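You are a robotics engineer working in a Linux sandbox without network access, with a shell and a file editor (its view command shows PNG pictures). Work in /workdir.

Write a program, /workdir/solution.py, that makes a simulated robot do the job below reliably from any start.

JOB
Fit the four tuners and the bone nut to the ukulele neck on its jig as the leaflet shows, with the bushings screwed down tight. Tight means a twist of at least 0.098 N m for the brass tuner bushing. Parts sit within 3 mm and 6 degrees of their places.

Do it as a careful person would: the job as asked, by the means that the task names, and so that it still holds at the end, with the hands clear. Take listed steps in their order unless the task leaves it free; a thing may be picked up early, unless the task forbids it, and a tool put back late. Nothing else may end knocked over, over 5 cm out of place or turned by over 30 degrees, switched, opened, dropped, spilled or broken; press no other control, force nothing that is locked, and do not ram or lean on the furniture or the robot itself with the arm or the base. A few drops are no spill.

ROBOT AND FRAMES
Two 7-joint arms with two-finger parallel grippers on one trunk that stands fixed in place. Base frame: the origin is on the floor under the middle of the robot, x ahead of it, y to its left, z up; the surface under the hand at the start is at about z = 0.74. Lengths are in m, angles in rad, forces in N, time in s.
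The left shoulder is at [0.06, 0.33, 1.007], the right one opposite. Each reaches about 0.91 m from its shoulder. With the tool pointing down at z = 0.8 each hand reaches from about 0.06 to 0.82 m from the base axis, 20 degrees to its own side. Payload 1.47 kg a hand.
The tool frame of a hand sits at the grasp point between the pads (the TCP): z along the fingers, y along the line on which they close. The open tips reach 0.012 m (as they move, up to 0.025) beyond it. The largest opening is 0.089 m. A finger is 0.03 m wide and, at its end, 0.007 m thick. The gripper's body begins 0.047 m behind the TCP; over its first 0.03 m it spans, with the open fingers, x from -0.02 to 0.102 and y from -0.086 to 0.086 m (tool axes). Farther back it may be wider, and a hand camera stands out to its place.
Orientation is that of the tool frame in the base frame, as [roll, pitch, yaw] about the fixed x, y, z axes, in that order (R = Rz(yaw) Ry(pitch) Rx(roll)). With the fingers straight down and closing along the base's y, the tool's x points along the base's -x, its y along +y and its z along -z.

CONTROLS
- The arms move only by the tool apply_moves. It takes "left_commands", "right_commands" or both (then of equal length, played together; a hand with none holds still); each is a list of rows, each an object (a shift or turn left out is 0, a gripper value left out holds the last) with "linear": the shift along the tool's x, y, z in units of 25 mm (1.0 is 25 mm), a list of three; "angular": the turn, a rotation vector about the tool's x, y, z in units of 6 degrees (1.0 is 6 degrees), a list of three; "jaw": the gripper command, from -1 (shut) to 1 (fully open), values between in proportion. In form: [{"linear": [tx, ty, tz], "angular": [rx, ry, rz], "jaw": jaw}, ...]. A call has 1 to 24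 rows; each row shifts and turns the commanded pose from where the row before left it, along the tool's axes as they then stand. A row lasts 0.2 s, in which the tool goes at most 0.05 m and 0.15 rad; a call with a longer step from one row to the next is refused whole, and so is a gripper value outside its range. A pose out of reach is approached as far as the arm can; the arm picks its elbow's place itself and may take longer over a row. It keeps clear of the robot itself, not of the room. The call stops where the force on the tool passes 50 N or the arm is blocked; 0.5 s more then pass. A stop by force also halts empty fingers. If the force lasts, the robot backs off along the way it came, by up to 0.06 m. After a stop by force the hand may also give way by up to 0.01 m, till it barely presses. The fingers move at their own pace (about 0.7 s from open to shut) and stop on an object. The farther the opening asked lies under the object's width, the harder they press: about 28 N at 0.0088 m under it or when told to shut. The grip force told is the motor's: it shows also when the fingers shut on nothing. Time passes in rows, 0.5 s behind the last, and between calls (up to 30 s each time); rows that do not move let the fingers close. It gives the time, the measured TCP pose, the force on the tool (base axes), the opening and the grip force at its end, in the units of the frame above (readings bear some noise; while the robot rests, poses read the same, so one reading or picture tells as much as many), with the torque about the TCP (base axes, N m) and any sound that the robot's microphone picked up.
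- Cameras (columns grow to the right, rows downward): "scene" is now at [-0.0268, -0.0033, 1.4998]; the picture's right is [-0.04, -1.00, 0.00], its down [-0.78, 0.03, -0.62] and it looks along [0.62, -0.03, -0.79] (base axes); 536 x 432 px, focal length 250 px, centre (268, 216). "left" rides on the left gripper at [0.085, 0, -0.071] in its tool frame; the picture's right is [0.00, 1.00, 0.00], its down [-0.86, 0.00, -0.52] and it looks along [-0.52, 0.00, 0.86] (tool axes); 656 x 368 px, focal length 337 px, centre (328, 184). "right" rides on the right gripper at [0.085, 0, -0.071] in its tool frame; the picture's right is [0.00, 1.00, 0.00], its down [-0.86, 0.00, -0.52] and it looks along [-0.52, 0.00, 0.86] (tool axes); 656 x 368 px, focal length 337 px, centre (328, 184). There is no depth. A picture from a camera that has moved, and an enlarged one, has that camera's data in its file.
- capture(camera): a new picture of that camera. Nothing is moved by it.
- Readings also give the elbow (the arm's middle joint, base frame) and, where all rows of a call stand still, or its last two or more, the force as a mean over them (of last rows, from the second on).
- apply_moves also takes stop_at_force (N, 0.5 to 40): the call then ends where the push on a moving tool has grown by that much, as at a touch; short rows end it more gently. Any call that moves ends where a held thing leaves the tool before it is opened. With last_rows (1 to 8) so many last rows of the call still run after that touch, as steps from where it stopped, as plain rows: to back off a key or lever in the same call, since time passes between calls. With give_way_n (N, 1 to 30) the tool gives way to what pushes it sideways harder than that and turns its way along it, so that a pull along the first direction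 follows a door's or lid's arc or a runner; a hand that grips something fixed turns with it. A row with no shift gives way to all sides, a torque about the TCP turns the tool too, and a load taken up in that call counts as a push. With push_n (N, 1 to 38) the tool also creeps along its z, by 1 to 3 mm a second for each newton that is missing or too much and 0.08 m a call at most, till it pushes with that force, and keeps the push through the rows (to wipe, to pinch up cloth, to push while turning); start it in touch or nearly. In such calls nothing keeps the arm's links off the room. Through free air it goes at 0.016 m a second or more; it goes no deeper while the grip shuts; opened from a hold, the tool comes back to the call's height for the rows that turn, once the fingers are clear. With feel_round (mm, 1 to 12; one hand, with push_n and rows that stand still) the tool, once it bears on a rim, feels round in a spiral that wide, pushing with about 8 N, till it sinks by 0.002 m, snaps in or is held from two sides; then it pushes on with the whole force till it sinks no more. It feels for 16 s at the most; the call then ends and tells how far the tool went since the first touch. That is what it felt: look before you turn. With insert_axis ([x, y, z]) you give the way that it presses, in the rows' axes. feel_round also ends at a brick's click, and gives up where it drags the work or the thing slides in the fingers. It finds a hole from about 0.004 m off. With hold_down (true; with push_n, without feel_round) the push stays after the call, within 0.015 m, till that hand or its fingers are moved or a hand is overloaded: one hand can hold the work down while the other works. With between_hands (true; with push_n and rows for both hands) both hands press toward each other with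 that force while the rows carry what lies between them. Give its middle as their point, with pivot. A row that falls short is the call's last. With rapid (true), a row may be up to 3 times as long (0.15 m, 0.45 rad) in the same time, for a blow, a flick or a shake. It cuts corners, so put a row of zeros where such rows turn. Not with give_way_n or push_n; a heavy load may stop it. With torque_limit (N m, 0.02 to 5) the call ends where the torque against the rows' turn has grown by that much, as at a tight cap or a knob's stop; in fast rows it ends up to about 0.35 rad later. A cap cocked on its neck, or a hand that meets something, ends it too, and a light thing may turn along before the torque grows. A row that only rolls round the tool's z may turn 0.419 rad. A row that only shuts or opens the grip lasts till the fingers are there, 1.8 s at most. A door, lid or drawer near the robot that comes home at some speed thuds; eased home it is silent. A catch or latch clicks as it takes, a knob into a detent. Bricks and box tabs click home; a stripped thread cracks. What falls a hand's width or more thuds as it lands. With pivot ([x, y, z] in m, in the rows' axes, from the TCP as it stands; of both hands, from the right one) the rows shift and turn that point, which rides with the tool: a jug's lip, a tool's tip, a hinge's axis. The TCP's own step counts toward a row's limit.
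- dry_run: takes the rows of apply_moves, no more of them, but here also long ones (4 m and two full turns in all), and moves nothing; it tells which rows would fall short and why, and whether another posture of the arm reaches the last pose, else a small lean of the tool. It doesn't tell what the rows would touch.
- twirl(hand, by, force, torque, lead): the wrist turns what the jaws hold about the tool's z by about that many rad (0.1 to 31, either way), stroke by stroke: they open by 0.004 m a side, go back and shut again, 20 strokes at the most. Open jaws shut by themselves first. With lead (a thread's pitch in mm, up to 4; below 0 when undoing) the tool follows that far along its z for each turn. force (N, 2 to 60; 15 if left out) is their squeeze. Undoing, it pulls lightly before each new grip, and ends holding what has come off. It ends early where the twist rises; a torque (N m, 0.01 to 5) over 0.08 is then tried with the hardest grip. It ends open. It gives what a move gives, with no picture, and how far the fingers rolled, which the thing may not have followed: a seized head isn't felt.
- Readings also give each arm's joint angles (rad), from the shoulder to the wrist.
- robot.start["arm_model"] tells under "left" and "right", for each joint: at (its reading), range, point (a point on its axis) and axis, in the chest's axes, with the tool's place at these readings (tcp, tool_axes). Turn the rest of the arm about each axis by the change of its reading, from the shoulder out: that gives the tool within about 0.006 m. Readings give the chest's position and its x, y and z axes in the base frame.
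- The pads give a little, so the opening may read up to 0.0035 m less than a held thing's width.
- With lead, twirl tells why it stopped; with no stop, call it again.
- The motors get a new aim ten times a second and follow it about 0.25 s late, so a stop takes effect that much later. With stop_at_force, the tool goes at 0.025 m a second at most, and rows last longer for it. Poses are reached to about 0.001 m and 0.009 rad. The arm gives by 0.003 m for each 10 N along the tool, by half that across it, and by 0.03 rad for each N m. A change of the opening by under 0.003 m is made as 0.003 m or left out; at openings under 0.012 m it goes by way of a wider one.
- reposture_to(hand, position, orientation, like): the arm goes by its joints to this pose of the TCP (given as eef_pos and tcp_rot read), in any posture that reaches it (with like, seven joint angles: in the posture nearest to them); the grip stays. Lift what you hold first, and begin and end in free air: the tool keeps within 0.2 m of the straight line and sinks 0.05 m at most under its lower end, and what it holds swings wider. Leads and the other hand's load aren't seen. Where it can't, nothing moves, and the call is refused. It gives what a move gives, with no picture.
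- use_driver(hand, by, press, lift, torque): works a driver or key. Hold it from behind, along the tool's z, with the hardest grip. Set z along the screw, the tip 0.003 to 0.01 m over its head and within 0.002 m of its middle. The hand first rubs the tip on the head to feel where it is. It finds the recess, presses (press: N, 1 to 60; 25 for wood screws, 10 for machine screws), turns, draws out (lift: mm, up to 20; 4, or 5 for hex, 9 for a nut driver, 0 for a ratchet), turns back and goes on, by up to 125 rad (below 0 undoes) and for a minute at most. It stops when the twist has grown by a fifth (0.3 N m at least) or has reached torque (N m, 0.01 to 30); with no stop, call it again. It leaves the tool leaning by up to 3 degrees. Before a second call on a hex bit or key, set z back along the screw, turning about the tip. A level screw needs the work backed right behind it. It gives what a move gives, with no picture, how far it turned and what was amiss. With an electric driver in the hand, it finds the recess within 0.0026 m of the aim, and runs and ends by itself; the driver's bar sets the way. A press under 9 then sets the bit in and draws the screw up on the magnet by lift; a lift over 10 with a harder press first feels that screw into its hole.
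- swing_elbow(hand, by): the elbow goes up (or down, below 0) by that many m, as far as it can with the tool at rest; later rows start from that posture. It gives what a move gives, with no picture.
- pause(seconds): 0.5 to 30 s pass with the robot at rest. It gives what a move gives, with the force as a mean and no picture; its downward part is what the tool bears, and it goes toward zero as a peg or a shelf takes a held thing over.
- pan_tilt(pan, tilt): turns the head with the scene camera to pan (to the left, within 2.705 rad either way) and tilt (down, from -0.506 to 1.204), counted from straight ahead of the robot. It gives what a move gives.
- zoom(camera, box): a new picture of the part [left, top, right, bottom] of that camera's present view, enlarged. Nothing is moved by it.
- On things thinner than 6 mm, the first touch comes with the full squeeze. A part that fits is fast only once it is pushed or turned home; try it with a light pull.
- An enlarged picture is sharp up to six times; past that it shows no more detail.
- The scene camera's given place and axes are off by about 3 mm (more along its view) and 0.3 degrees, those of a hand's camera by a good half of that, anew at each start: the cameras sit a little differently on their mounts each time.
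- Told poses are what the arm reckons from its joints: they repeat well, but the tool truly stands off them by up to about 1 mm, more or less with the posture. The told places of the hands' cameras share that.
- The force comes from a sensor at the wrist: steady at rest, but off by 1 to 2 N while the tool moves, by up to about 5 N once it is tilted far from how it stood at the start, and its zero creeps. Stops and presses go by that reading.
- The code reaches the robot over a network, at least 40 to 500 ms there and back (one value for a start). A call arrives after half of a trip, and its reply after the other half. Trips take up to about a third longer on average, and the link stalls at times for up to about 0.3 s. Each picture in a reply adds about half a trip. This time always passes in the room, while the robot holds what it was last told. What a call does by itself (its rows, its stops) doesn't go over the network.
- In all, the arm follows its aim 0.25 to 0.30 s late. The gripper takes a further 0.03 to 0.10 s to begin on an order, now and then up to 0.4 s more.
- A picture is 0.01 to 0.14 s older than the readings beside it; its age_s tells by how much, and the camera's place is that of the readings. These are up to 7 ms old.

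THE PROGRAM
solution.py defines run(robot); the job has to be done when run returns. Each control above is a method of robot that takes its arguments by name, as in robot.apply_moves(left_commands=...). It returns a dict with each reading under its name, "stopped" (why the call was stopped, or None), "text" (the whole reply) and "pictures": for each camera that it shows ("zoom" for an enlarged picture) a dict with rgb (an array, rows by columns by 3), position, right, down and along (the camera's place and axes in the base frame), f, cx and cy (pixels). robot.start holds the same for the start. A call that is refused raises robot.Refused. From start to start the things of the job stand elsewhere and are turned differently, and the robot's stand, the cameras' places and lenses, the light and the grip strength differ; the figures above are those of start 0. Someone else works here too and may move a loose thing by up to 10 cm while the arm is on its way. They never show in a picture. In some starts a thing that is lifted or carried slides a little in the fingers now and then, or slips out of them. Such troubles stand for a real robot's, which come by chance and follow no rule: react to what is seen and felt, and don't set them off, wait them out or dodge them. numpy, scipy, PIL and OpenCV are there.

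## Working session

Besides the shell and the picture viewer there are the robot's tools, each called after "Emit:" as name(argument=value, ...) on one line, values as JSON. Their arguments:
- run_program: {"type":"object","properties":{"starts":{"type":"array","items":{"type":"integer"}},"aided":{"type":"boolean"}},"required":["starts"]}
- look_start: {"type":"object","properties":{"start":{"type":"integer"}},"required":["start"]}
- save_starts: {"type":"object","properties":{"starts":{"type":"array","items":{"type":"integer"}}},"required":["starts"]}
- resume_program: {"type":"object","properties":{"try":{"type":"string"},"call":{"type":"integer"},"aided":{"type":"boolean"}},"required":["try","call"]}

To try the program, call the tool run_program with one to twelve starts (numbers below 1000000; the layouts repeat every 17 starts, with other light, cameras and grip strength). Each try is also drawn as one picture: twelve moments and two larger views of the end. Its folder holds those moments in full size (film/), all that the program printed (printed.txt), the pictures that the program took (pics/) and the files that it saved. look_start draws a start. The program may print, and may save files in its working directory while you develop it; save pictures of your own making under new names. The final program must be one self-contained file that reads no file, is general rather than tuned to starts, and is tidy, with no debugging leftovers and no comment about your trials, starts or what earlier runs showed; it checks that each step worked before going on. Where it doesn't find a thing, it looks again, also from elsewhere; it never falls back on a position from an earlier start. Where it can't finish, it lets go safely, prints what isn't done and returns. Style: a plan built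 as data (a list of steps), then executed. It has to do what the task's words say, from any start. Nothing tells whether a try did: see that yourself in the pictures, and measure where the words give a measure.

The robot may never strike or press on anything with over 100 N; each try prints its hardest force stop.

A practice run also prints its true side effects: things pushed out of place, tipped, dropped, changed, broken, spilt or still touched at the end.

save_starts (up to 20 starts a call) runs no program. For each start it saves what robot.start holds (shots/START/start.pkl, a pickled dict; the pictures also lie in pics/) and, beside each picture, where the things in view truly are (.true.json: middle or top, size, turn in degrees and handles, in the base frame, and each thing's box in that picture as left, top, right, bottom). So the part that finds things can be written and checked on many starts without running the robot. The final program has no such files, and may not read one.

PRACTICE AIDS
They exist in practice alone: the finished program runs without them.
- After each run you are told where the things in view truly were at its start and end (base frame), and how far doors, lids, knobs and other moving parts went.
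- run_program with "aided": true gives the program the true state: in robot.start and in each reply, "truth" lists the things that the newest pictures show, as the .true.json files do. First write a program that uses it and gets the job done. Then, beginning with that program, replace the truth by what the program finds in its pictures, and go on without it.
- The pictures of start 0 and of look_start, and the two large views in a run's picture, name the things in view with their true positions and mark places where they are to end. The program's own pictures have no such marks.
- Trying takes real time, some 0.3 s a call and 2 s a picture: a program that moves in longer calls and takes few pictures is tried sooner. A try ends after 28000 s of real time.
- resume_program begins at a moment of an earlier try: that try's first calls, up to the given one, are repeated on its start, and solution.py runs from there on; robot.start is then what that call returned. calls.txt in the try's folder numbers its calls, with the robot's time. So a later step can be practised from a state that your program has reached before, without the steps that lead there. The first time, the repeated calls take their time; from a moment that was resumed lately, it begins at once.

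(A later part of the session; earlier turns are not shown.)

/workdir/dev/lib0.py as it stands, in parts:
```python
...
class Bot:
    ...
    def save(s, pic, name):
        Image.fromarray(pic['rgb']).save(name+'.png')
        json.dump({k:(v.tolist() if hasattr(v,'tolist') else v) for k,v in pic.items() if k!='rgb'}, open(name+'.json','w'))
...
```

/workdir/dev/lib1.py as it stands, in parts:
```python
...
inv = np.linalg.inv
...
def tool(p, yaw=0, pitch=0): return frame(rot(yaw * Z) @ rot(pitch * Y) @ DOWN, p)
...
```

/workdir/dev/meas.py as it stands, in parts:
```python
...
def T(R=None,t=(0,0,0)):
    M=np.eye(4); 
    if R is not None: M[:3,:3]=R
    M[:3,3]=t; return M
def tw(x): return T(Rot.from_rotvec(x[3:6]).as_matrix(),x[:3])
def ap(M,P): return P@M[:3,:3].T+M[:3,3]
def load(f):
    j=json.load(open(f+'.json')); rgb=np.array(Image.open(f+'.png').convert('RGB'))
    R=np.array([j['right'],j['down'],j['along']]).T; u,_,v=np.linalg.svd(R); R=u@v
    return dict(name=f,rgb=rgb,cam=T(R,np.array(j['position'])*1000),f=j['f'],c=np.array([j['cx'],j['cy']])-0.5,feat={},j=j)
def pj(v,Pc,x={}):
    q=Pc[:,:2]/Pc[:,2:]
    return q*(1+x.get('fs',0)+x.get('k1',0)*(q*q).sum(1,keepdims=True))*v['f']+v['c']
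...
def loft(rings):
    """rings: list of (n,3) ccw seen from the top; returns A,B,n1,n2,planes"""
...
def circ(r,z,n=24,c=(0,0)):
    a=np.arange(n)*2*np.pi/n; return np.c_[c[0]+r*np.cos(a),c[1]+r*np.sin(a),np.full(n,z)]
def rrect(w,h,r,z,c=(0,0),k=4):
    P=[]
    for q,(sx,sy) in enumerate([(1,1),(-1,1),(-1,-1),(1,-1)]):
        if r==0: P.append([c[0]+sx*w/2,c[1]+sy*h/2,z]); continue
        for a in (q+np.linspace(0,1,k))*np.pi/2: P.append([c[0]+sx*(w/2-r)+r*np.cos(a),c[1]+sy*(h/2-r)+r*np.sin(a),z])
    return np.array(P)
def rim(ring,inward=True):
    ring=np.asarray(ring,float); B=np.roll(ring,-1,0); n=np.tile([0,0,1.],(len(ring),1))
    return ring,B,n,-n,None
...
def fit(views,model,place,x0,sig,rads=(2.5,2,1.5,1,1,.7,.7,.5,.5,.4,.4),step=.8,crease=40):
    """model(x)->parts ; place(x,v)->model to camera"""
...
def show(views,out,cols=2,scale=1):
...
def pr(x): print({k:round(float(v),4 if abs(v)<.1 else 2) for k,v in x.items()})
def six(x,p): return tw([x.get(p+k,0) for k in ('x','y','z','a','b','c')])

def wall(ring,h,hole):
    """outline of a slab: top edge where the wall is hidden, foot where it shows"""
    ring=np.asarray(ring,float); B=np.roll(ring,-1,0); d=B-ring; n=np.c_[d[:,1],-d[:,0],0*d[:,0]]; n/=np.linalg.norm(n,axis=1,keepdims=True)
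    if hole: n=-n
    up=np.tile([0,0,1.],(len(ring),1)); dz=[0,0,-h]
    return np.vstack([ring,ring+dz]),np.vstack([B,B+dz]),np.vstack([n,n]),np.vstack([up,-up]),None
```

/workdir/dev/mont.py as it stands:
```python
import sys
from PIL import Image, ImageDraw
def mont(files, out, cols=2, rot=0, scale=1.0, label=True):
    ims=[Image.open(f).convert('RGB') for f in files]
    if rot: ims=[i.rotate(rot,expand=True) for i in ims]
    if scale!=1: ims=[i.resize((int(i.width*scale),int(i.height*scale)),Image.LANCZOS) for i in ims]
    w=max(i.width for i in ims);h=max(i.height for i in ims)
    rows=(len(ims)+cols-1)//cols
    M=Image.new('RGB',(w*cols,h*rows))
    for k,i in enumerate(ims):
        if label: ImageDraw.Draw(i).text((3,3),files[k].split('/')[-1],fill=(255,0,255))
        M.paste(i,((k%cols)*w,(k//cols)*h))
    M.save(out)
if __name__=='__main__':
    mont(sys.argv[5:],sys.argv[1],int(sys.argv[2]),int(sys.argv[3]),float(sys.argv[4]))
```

View /workdir/v/a.png

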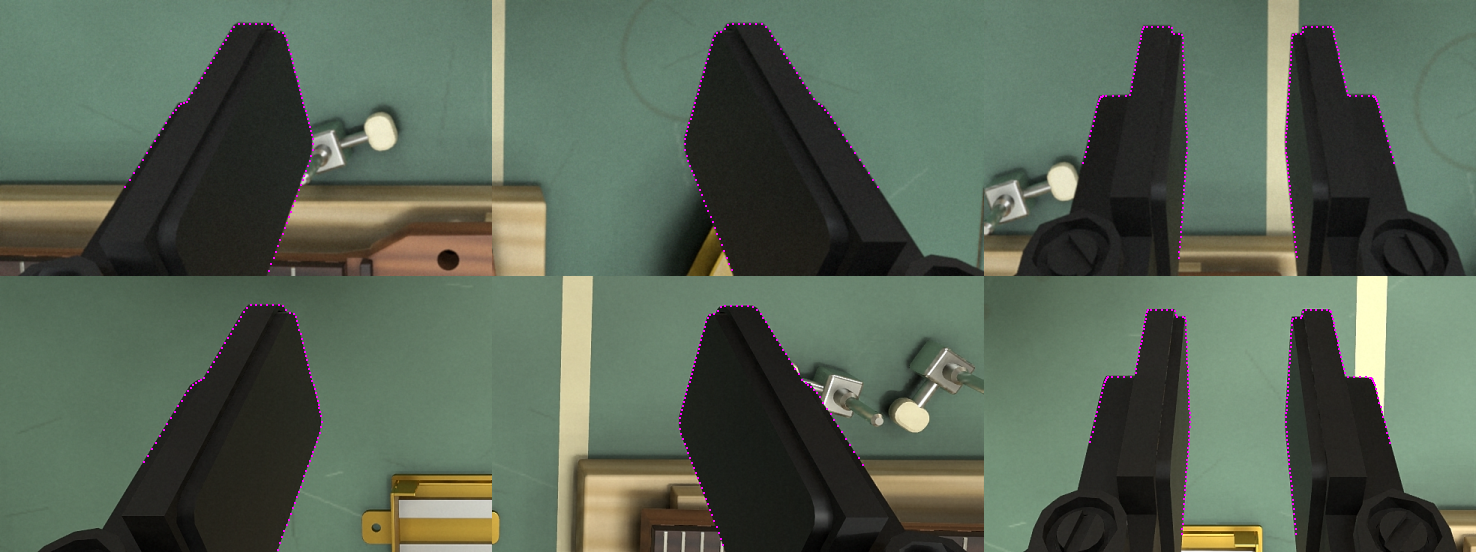

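```bash
cd /workdir; cat > dev/m3.py <<'E'
from meas import *
import pickle
CAM=T(Rot.from_rotvec([0,-0.5435,0]).as_matrix()@Rot.from_rotvec([0,0,np.pi/2]).as_matrix(),(85,0,-71))
P='runs/006_start13/'
V=[load(P+f'cal{i:02d}') for i in range(14)]
def model(x):
    parts=[wall(rrect(x['W'],x['H'],x['r'],0,(0,0)),x['h'],False)]
    for sx in (-1,1):
        for sy in (-1,1): parts.append(wall(rrect(x['pw'],x['ph'],0,0,(sx*x['dx']/2,sy*x['dy']/2)),x['h'],True))
    return parts
C=pickle.load(open('dev/fing.pkl','rb'))[1][10]
def place(x,v): return np.linalg.inv(v['cam']@six(x,'c'))@six(x,'o')
x0=dict(ox=613,oy=148.7,oz=762,oc=0,W=69,H=93.5,r=3,pw=19.8,ph=21.8,dx=36,dy=47,h=4,oa=0,ob=0,**dict(zip(['cx','cy','cz','ca','cb','cc'],C)))
for v in V: v['told']=v['cam']; v['tool']=T(np.array(v['j']['rot']),np.array(v['j']['tcp'])*1000)@CAM
for v in V:
    out=[]
    for mode in ('told','tool'):
        v['cam']=v[mode]
        y=fit([v],model,place,x0,dict(ox=5,oy=5,oz=5,oc=.03,oa=.03,ob=.03),rads=(5,4,3,2,1.5,1,.7,.5,.5),crease=120)
        out+=[np.round([y[k] for k in ('ox','oy','oz')],1),np.round([y[k]*1000 for k in ('oa','ob','oc')],0)]
    print(v['name'][-2:],*out,v['res'],np.round(v['told'][:3,3]-v['tool'][:3,3],1))
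for mode in ('told','tool'):
    for v in V: v['cam']=v[mode]
    x=fit(V,model,place,x0,dict(ox=5,oy=5,oz=5,oc=.05,W=3,H=3,r=2,pw=2,ph=2,dx=2,dy=2,h=1),rads=(4,3,2,1.5,1,1),crease=120)
    pr(x); print([v['res'][0] for v in V])
E
python3 dev/m3.py
```

```text
00 [616.1 149.4 757.1] [ 4. 14.  5.] [616.7 148.6 757.6] [ 3. 15.  3.] (0.072, 0.84) [-0.6  0.5 -0.6]
01 [615.9 149.5 756.3] [ 4. 19.  4.] [616.4 148.8 756.6] [ 3. 20.  3.] (0.083, 0.83) [-0.7  0.3 -0.4]
02 [616.2 149.  757.9] [ 4. 10.  4.] [616.7 148.5 758.5] [ 2. 11.  3.] (0.07, 0.85) [-0.6  0.1 -0.7]
03 [616.2 148.  757.3] [7. 9. 4.] [616.6 147.3 757.6] [6. 8. 3.] (0.072, 0.84) [-0.3  0.6 -0.3]
04 [616.4 147.5 757.5] [6. 4. 4.] [616.7 146.9 757.9] [4. 4. 4.] (0.066, 0.86) [-0.2  0.3 -0.3]
05 [616.  147.5 757.4] [5. 4. 3.] [616.5 147.  758. ] [5. 4. 2.] (0.067, 0.86) [-0.7  0.4 -0.6]
06 [616.  147.5 757.3] [5. 4. 3.] [616.5 146.9 758.1] [5. 4. 2.] (0.066, 0.86) [-0.7  0.5 -0.7]
07 [616.  147.5 757.3] [5. 4. 3.] [616.6 146.9 758.1] [5. 4. 2.] (0.066, 0.86) [-0.7  0.5 -0.7]
08 [614.4 150.9 757.7] [-4.  1.  3.] [614.8 150.3 758.5] [-4.  1.  3.] (0.077, 0.83) [-0.4  0.5 -0.8]
09 [613.1 148.9 757.8] [  1. -13.   3.] [613.3 147.9 758.3] [ -1. -14.   2.] (0.085, 0.81) [-0.2  0.7 -0.6]
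10 [614.8 149.7 758. ] [  5. -11.   3.] [615.4 148.7 758.3] [  4. -10.   1.] (0.08, 0.84) [-0.7  0.8 -0.3]
11 [615.2 146.  758.2] [ 8. -2.  5.] [615.1 145.5 758.9] [ 8. -2.  4.] (0.071, 0.84) [-0.1  0.4 -0.6]
12 [614.4 149.1 757.4] [8. 5. 4.] [615.1 148.4 757.7] [7. 5. 2.] (0.075, 0.85) [-0.7  0.6 -0.2]
13 [617.4 149.6 757.8] [ 3. 10.  6.] [617.8 149.1 758.1] [ 3. 11.  5.] (0.07, 0.85) [-0.6  0.5 -0.5]
{'ox': 614.54, 'oy': 149.04, 'oz': 760.91, 'oc': 0.0032, 'W': 67.76, 'H': 91.47, 'r': 2.7, 'pw': 19.37, 'ph': 21.27, 'dx': 35.19, 'dy': 46.09, 'h': 3.68, 'oa': 0.0, 'ob': 0.0, 'cx': -0.12, 'cy': 0.71, 'cz': -2.44, 'ca': -0.0006, 'cb': 0.0024, 'cc': -0.0012}
[0.354, 0.433, 0.372, 0.176, 0.394, 0.206, 0.192, 0.197, 0.223, 0.205, 0.204, 0.377, 0.377, 0.34]
{'ox': 614.93, 'oy': 148.37, 'oz': 761.54, 'oc': 0.0026, 'W': 67.73, 'H': 91.44, 'r': 2.67, 'pw': 19.39, 'ph': 21.26, 'dx': 35.16, 'dy': 46.08, 'h': 3.61, 'oa': 0.0, 'ob': 0.0, 'cx': -0.12, 'cy': 0.71, 'cz': -2.44, 'ca': -0.0006, 'cb': 0.0024, 'cc': -0.0012}
[0.289, 0.41, 0.296, 0.185, 0.266, 0.214, 0.255, 0.26, 0.25, 0.301, 0.243, 0.16, 0.226, 0.501]
```

```bash
cd /workdir; cat >> dev/meas.py <<'E'
import pickle
CAM=T(Rot.from_rotvec([0,-0.5435,0]).as_matrix()@Rot.from_rotvec([0,0,np.pi/2]).as_matrix(),(85,0,-71))
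ORDER=[0,1,10,11,12,13,16,2,3,4,5,7]
def loadc(f,start,side):
    v=load(f); C=pickle.load(open('dev/fing.pkl','rb'))[1][2*ORDER.index(start)+(side=='right')]
    j=v['j']; tool=np.array(j['tool']) if 'tool' in j else T(np.array(j['rot']),np.array(j['tcp'])*1000)
    v['cam']=tool@CAM@tw(C); return v
def ortho(v,x0,x1,y0,y1,z,s):
    xs=np.arange(x1,x0,-1/s); ys=np.arange(y1,y0,-1/s); G=np.stack([*np.meshgrid(xs,ys,indexing='ij'),np.full((len(xs),len(ys)),z)],-1)
    uv=pj(v,ap(np.linalg.inv(v['cam']),G.reshape(-1,3))).reshape(len(xs),len(ys),2).astype(np.float32)
    return cv2.remap(v['rgb'],uv[...,0],uv[...,1],cv2.INTER_LINEAR)
E
cat > dev/m4.py <<'E'
from meas import *
P='runs/008_start13/'
rows=[]
for z,xr,names in ((783,(455,535),('left_s0','left_s1','right_s0','right_s1')),(758,(455,700),('left_s3','left_s4','left_s5','right_s3','right_s4','right_s5'))):
    o=0
    for n in names:
        im=ortho(loadc(P+n,13,n.split('_')[0]),*xr,-210,235,z,3.3)
        o=im if isinstance(o,int) else np.where(o.sum(2,keepdims=True)>0,o,im)
    o=np.ascontiguousarray(o)
    for y in range(-200,235,20):
        u=int((235-y)*3.3); cv2.line(o,(u,0),(u,8),(255,0,255)); cv2.putText(o,str(y),(u-10,20),0,.35,(255,0,255))
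    for x in range(460,xr[1],20):
        u=int((xr[1]-x)*3.3); cv2.line(o,(0,u),(8,u),(255,0,255)); cv2.putText(o,str(x),(10,u+3),0,.35,(255,0,255))
    rows.append(o)
Image.fromarray(np.vstack(rows)).save('v/a.png')
E
python3 dev/m4.py;  P=runs/006_start13; python3 dev/mont.py v/b.png 2 180 1 $P/head[01].png $P/slot[13].png $P/tail[13].png
```

```text
(no output)
```

View /workdir/v/a.png

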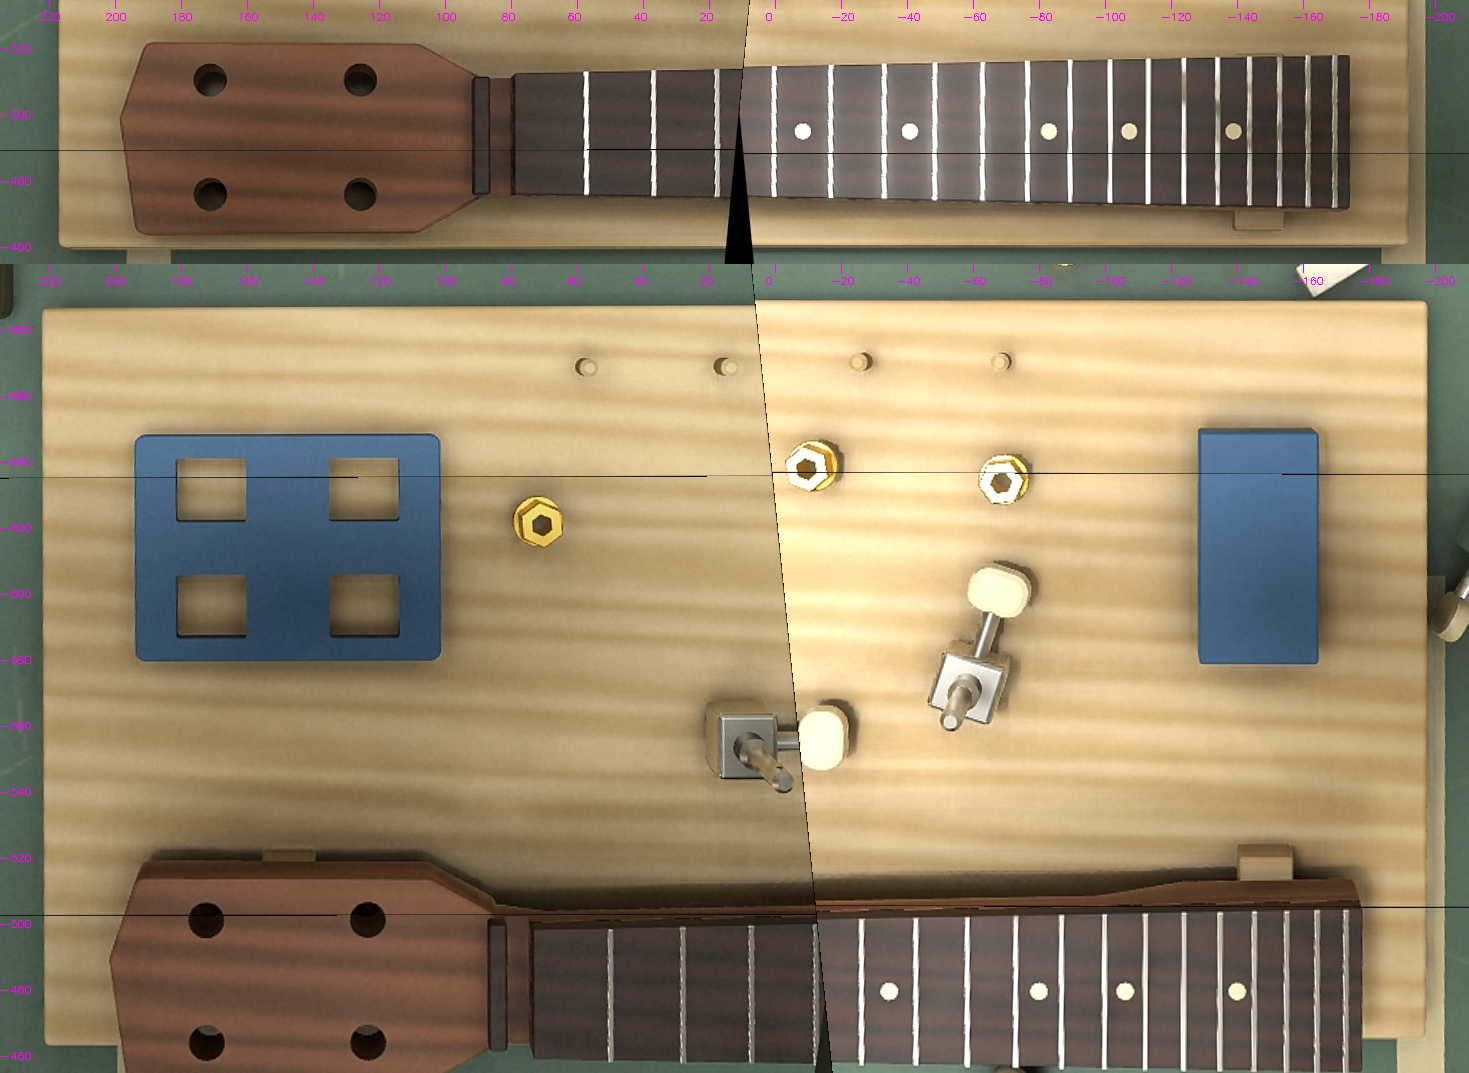

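```bash
cd /workdir; cat > dev/m5.py <<'E'
from meas import *
import sys
P='runs/006_start13/'
def run(names,side,model,x0,pose,free='xyzc',rads=(4,3,2,2,1.5,1,1,.7,.5,.4,.3),crease=40,fixed=(),step=.6):
    V=[loadc(P+n,13,side) for n in names]
    x={**x0,**{'o'+k:v for k,v in zip('xyzabc',pose)}}
    sig={'o'+k:(3 if k in 'xyz' else .1) for k in free}
    for i,v in enumerate(V):
        v['key']=f'v{i}'
        for k in 'xyz': x[f'v{i}{k}']=0; sig[f'v{i}{k}']=.15
    R0=x.get('R0')
    def place(x,v): return np.linalg.inv(six(x,v['key'])@v['cam'])@six(x,'o')
    x=fit(V,model,place,x,sig,rads=rads[:6],crease=crease,step=step)
    sig.update({k:1 for k in x0 if k not in fixed})
    x=fit(V,model,place,x,sig,rads=rads[2:],crease=crease,step=step)
    pr({k:v for k,v in x.items() if k[0]!='v'}); print([v['res'] for v in V]); print(np.array([[x[f'v{i}{k}'] for k in 'xyz'] for i in range(len(V))]).round(1).tolist())
    return V
def tuner(x):
    st=lambda y:np.c_[circ(x['sr'],0,16)[:,0],np.full(16,y),x['sz']+circ(x['sr'],0,16)[:,1]]
    b=lambda i,z: rrect(x['bw']-2*i,x['bl']-2*i,x['br']-i,x['sz']+z,(0,x['by']),5)
    return [loft([rrect(x['w'],x['l'],x['r'],z,k=3) for z in (0.3,x['h'])]),loft([circ(x['cr'],x['h']),circ(x['cr'],x['c1']),circ(x['pr'],x['c2'])]),
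      loft([circ(x['pr'],x['c2']),circ(x['pr'],x['p1']),circ(x['tr'],x['p2'])]),loft([st(x['l']/2),st(x['by']-x['bl']/2)]),
      loft([b(x['bi'],-x['bt']),b(0,-x['bt2']),b(0,x['bt2']),b(x['bi'],x['bt'])])]
t0=dict(w=19.7,l=17.7,r=1.3,h=12.7,cr=4.2,c1=18.5,c2=20,pr=3,p1=38.5,p2=40,tr=1.8,sr=2.4,sz=6.5,bw=18,bl=14,br=6,by=29,bi=1.2,bt=3.2,bt2=1.5)
def bush(x):
    hx=lambda r,z: circ(r/np.cos(np.pi/6),z,6)
    return [loft([circ(x['sr'],0),circ(x['sr'],x['f0'])]),loft([circ(x['fr'],x['f0']),circ(x['fr'],x['f1'])]),loft([hx(x['af'],x['f1']),hx(x['af'],x['h1']),hx(x['at'],x['h2'])]),rim(hx(x['ho'],x['h2']))]
b0=dict(sr=4,f0=3,fr=7.5,f1=4.2,af=5.7,h1=10.8,h2=11.5,at=5.2,ho=2.7)
def neck(x):
    o=np.array([(0,x['y0']),(-x['w0'],x['y1']),(-x['w1'],x['y2']),(-x['w2'],x['y3']),(x['w2'],x['y3']),(x['w1'],x['y2']),(x['w0'],x['y1'])])
    ps=[loft([np.c_[o,np.full(7,z)] for z in (0,x['h'])])]
    ps+=[rim(circ(x['hr'],x['h'],24,(a*x['dx']/2,b*x['dy']/2))) for a in (-1,1) for b in (-1,1)]
    ps+=[loft([rrect(x['rw'],x['rl'],0,z,(0,x['ry'])) for z in (x['h'],x['rh'])])]
    o=np.array([(x['fw'],x['fy']),(-x['fw'],x['fy']),(-x['fw2'],x['fy2']),(x['fw2'],x['fy2'])])
    ps+=[loft([np.c_[o,np.full(4,z)] for z in (x['h'],x['fh'])])]
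    return ps
n0=dict(y0=49.5,w0=28.5,y1=42.5,w1=28.7,y2=-41,w2=18,y3=-59,h=13,hr=4.8,dx=35,dy=46,rw=35.5,rl=4.6,ry=-59.5,rh=17,fw=18,fy=-69,fw2=23,fy2=-321.5,fh=18)
if __name__=='__main__':
    a=np.radians(-127); c=np.array([427,-62,740])-13.5*np.array([-np.sin(a),np.cos(a),0])
    V=run([f'tuner{i}' for i in range(5)],'right',tuner,t0,[*c,0,0,a],free='xyzc')
    V2=run([f'bush{i}' for i in range(5)],'left',bush,b0,[623,72,758,0,0,np.radians(-144)],free='xyc',fixed=('sr',),step=.3)
    V3=run([f'head{i}' for i in range(5)]+[f'slot{i}' for i in range(5)],'left',neck,n0,[495,148.7,768,0,0,0],free='xyc',fixed=('fw2','fy2'))
    show([V[1],V[2],V2[1],V2[2],V3[2],V3[8]],'v/a.png')
E
python3 dev/m5.py
```

```text
{'w': 19.78, 'l': 17.71, 'r': 1.72, 'h': 10.8, 'cr': 4.58, 'c1': 17.76, 'c2': 19.35, 'pr': 3.04, 'p1': 38.18, 'p2': 39.45, 'tr': 1.85, 'sr': 2.82, 'sz': 7.38, 'bw': 18.5, 'bl': 14.06, 'br': 6.0, 'by': 28.99, 'bi': 0.59, 'bt': 2.46, 'bt2': 1.02, 'ox': 416.27, 'oy': -54.03, 'oz': 740.31, 'oa': 0.0, 'ob': 0.0, 'oc': -2.22}
[(0.067, 0.58), (0.058, 0.62), (0.053, 0.61), (0.057, 0.61), (0.068, 0.59)]
[[-0.0, 0.1, 0.0], [-0.2, -0.1, -0.0], [0.2, 0.1, -0.1], [0.1, -0.0, 0.0], [-0.1, -0.1, 0.1]]
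{'sr': 4.0, 'f0': 4.05, 'fr': 7.56, 'f1': 4.03, 'af': 6.32, 'h1': 9.9, 'h2': 11.31, 'at': 5.81, 'ho': 2.84, 'ox': 623.05, 'oy': 73.58, 'oz': 758.0, 'oa': 0.0, 'ob': 0.0, 'oc': -2.11}
[(0.071, 0.58), (0.083, 0.55), (0.079, 0.55), (0.078, 0.6), (0.087, 0.58)]
[[0.2, -0.2, 0.1], [0.1, -0.3, 0.0], [-0.1, 0.1, -0.1], [-0.0, 0.3, -0.1], [-0.1, 0.1, 0.0]]
{'y0': 50.87, 'w0': 29.14, 'y1': 43.42, 'w1': 28.62, 'y2': -40.65, 'w2': 18.21, 'y3': -59.54, 'h': 12.22, 'hr': 5.08, 'dx': 34.81, 'dy': 45.76, 'rw': 35.4, 'rl': 4.88, 'ry': -59.43, 'rh': 16.04, 'fw': 17.96, 'fy': -68.7, 'fw2': 23.0, 'fy2': -321.5, 'fh': 19.29, 'ox': 494.56, 'oy': 148.18, 'oz': 768.0, 'oa': 0.0, 'ob': 0.0, 'oc': 0.0033}
[(0.078, 0.61), (0.099, 0.44), (0.094, 0.58), (0.085, 0.49), (0.06, 0.74), (0.112, 0.48), (0.079, 0.5), (0.081, 0.61), (0.097, 0.46), (0.077, 0.63)]
[[0.1, -0.0, -0.3], [0.2, -0.1, 0.7], [0.1, -0.4, 0.5], [-0.1, 0.5, 0.5], [-0.4, -0.2, -0.3], [-0.2, -0.0, -0.2], [-0.1, 0.3, 0.3], [-0.0, -0.3, 0.4], [0.5, 0.0, 0.6], [-0.0, 0.2, -0.4]]
```

View /workdir/v/a.png

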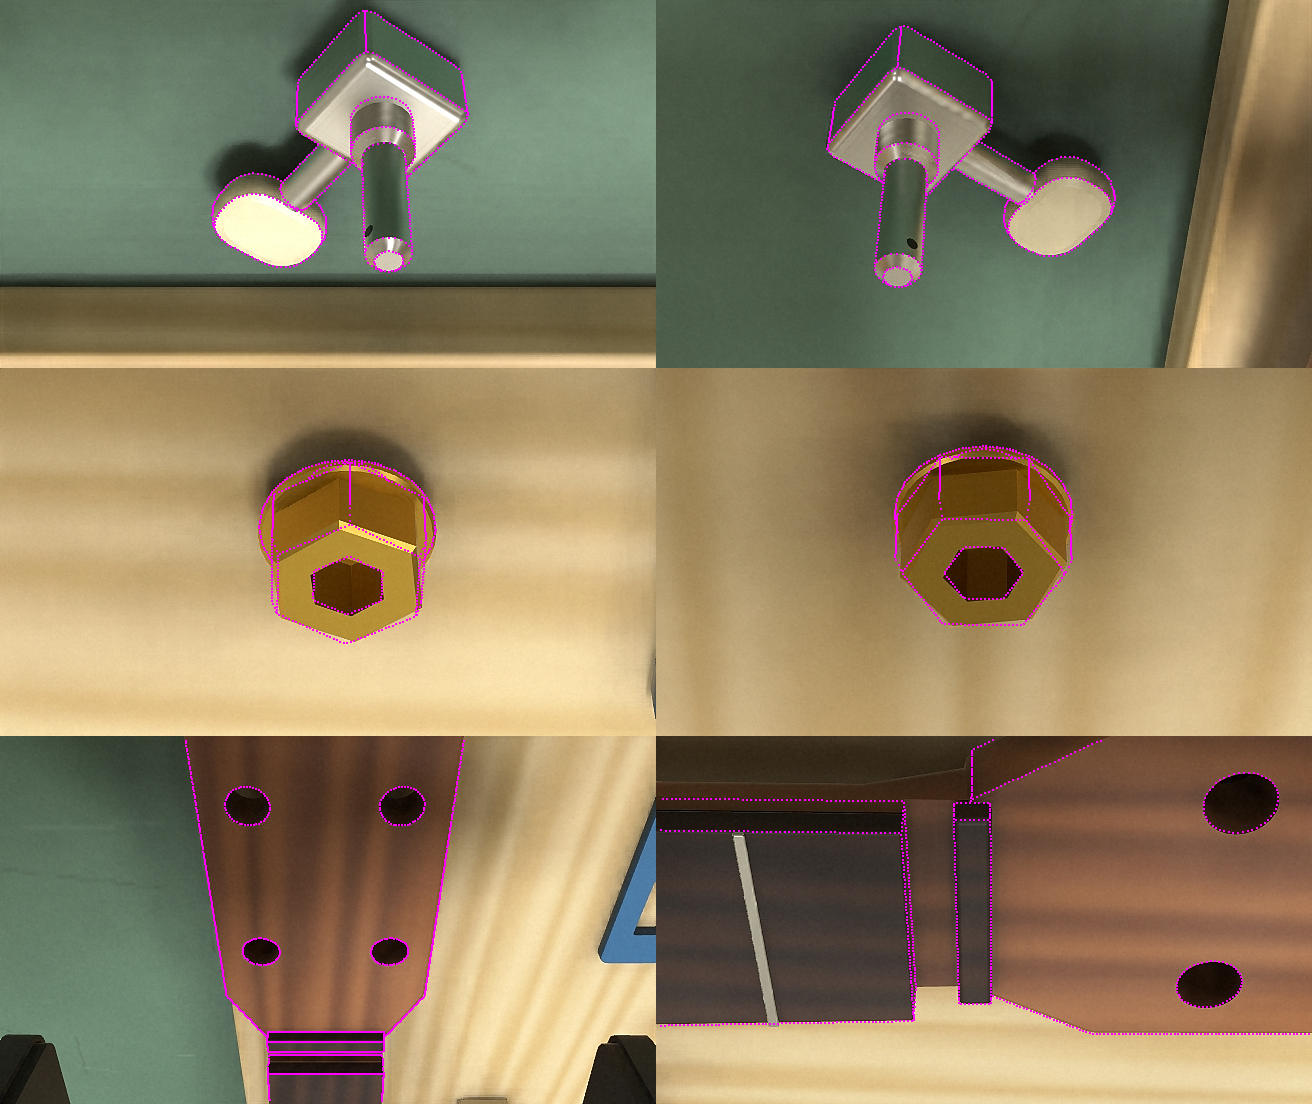

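```bash
cd /workdir
cat > dev/c1.py <<'E'
from meas import *
rows=[]
for s,side,n in [(2,'right','s4'),(4,'right','s4'),(10,'right','s1'),(5,'right','s4'),(2,'left','s3'),(7,'right','s1')]:
    v=load(f'runs/008_start{s}/{side}_{n}')
    I=cv2.GaussianBlur(v['rgb'].astype(np.float32),(0,0),1); L=np.log(I+10)
    a=L[...,0]-L[...,1]; b=L[...,1]-L[...,2]
    cm=lambda x,lo,hi: cv2.applyColorMap(np.clip((x-lo)/(hi-lo)*255,0,255).astype(np.uint8),cv2.COLORMAP_TURBO)[...,::-1]
    rows.append(np.hstack([v['rgb'],cm(a,-.4,.5),cm(b,-.1,.9)]))
Image.fromarray(cv2.resize(np.vstack(rows),None,fx=.7,fy=.7,interpolation=cv2.INTER_AREA)).save('v/a.png')
E
python3 dev/c1.py
```

```text
(no output)
```

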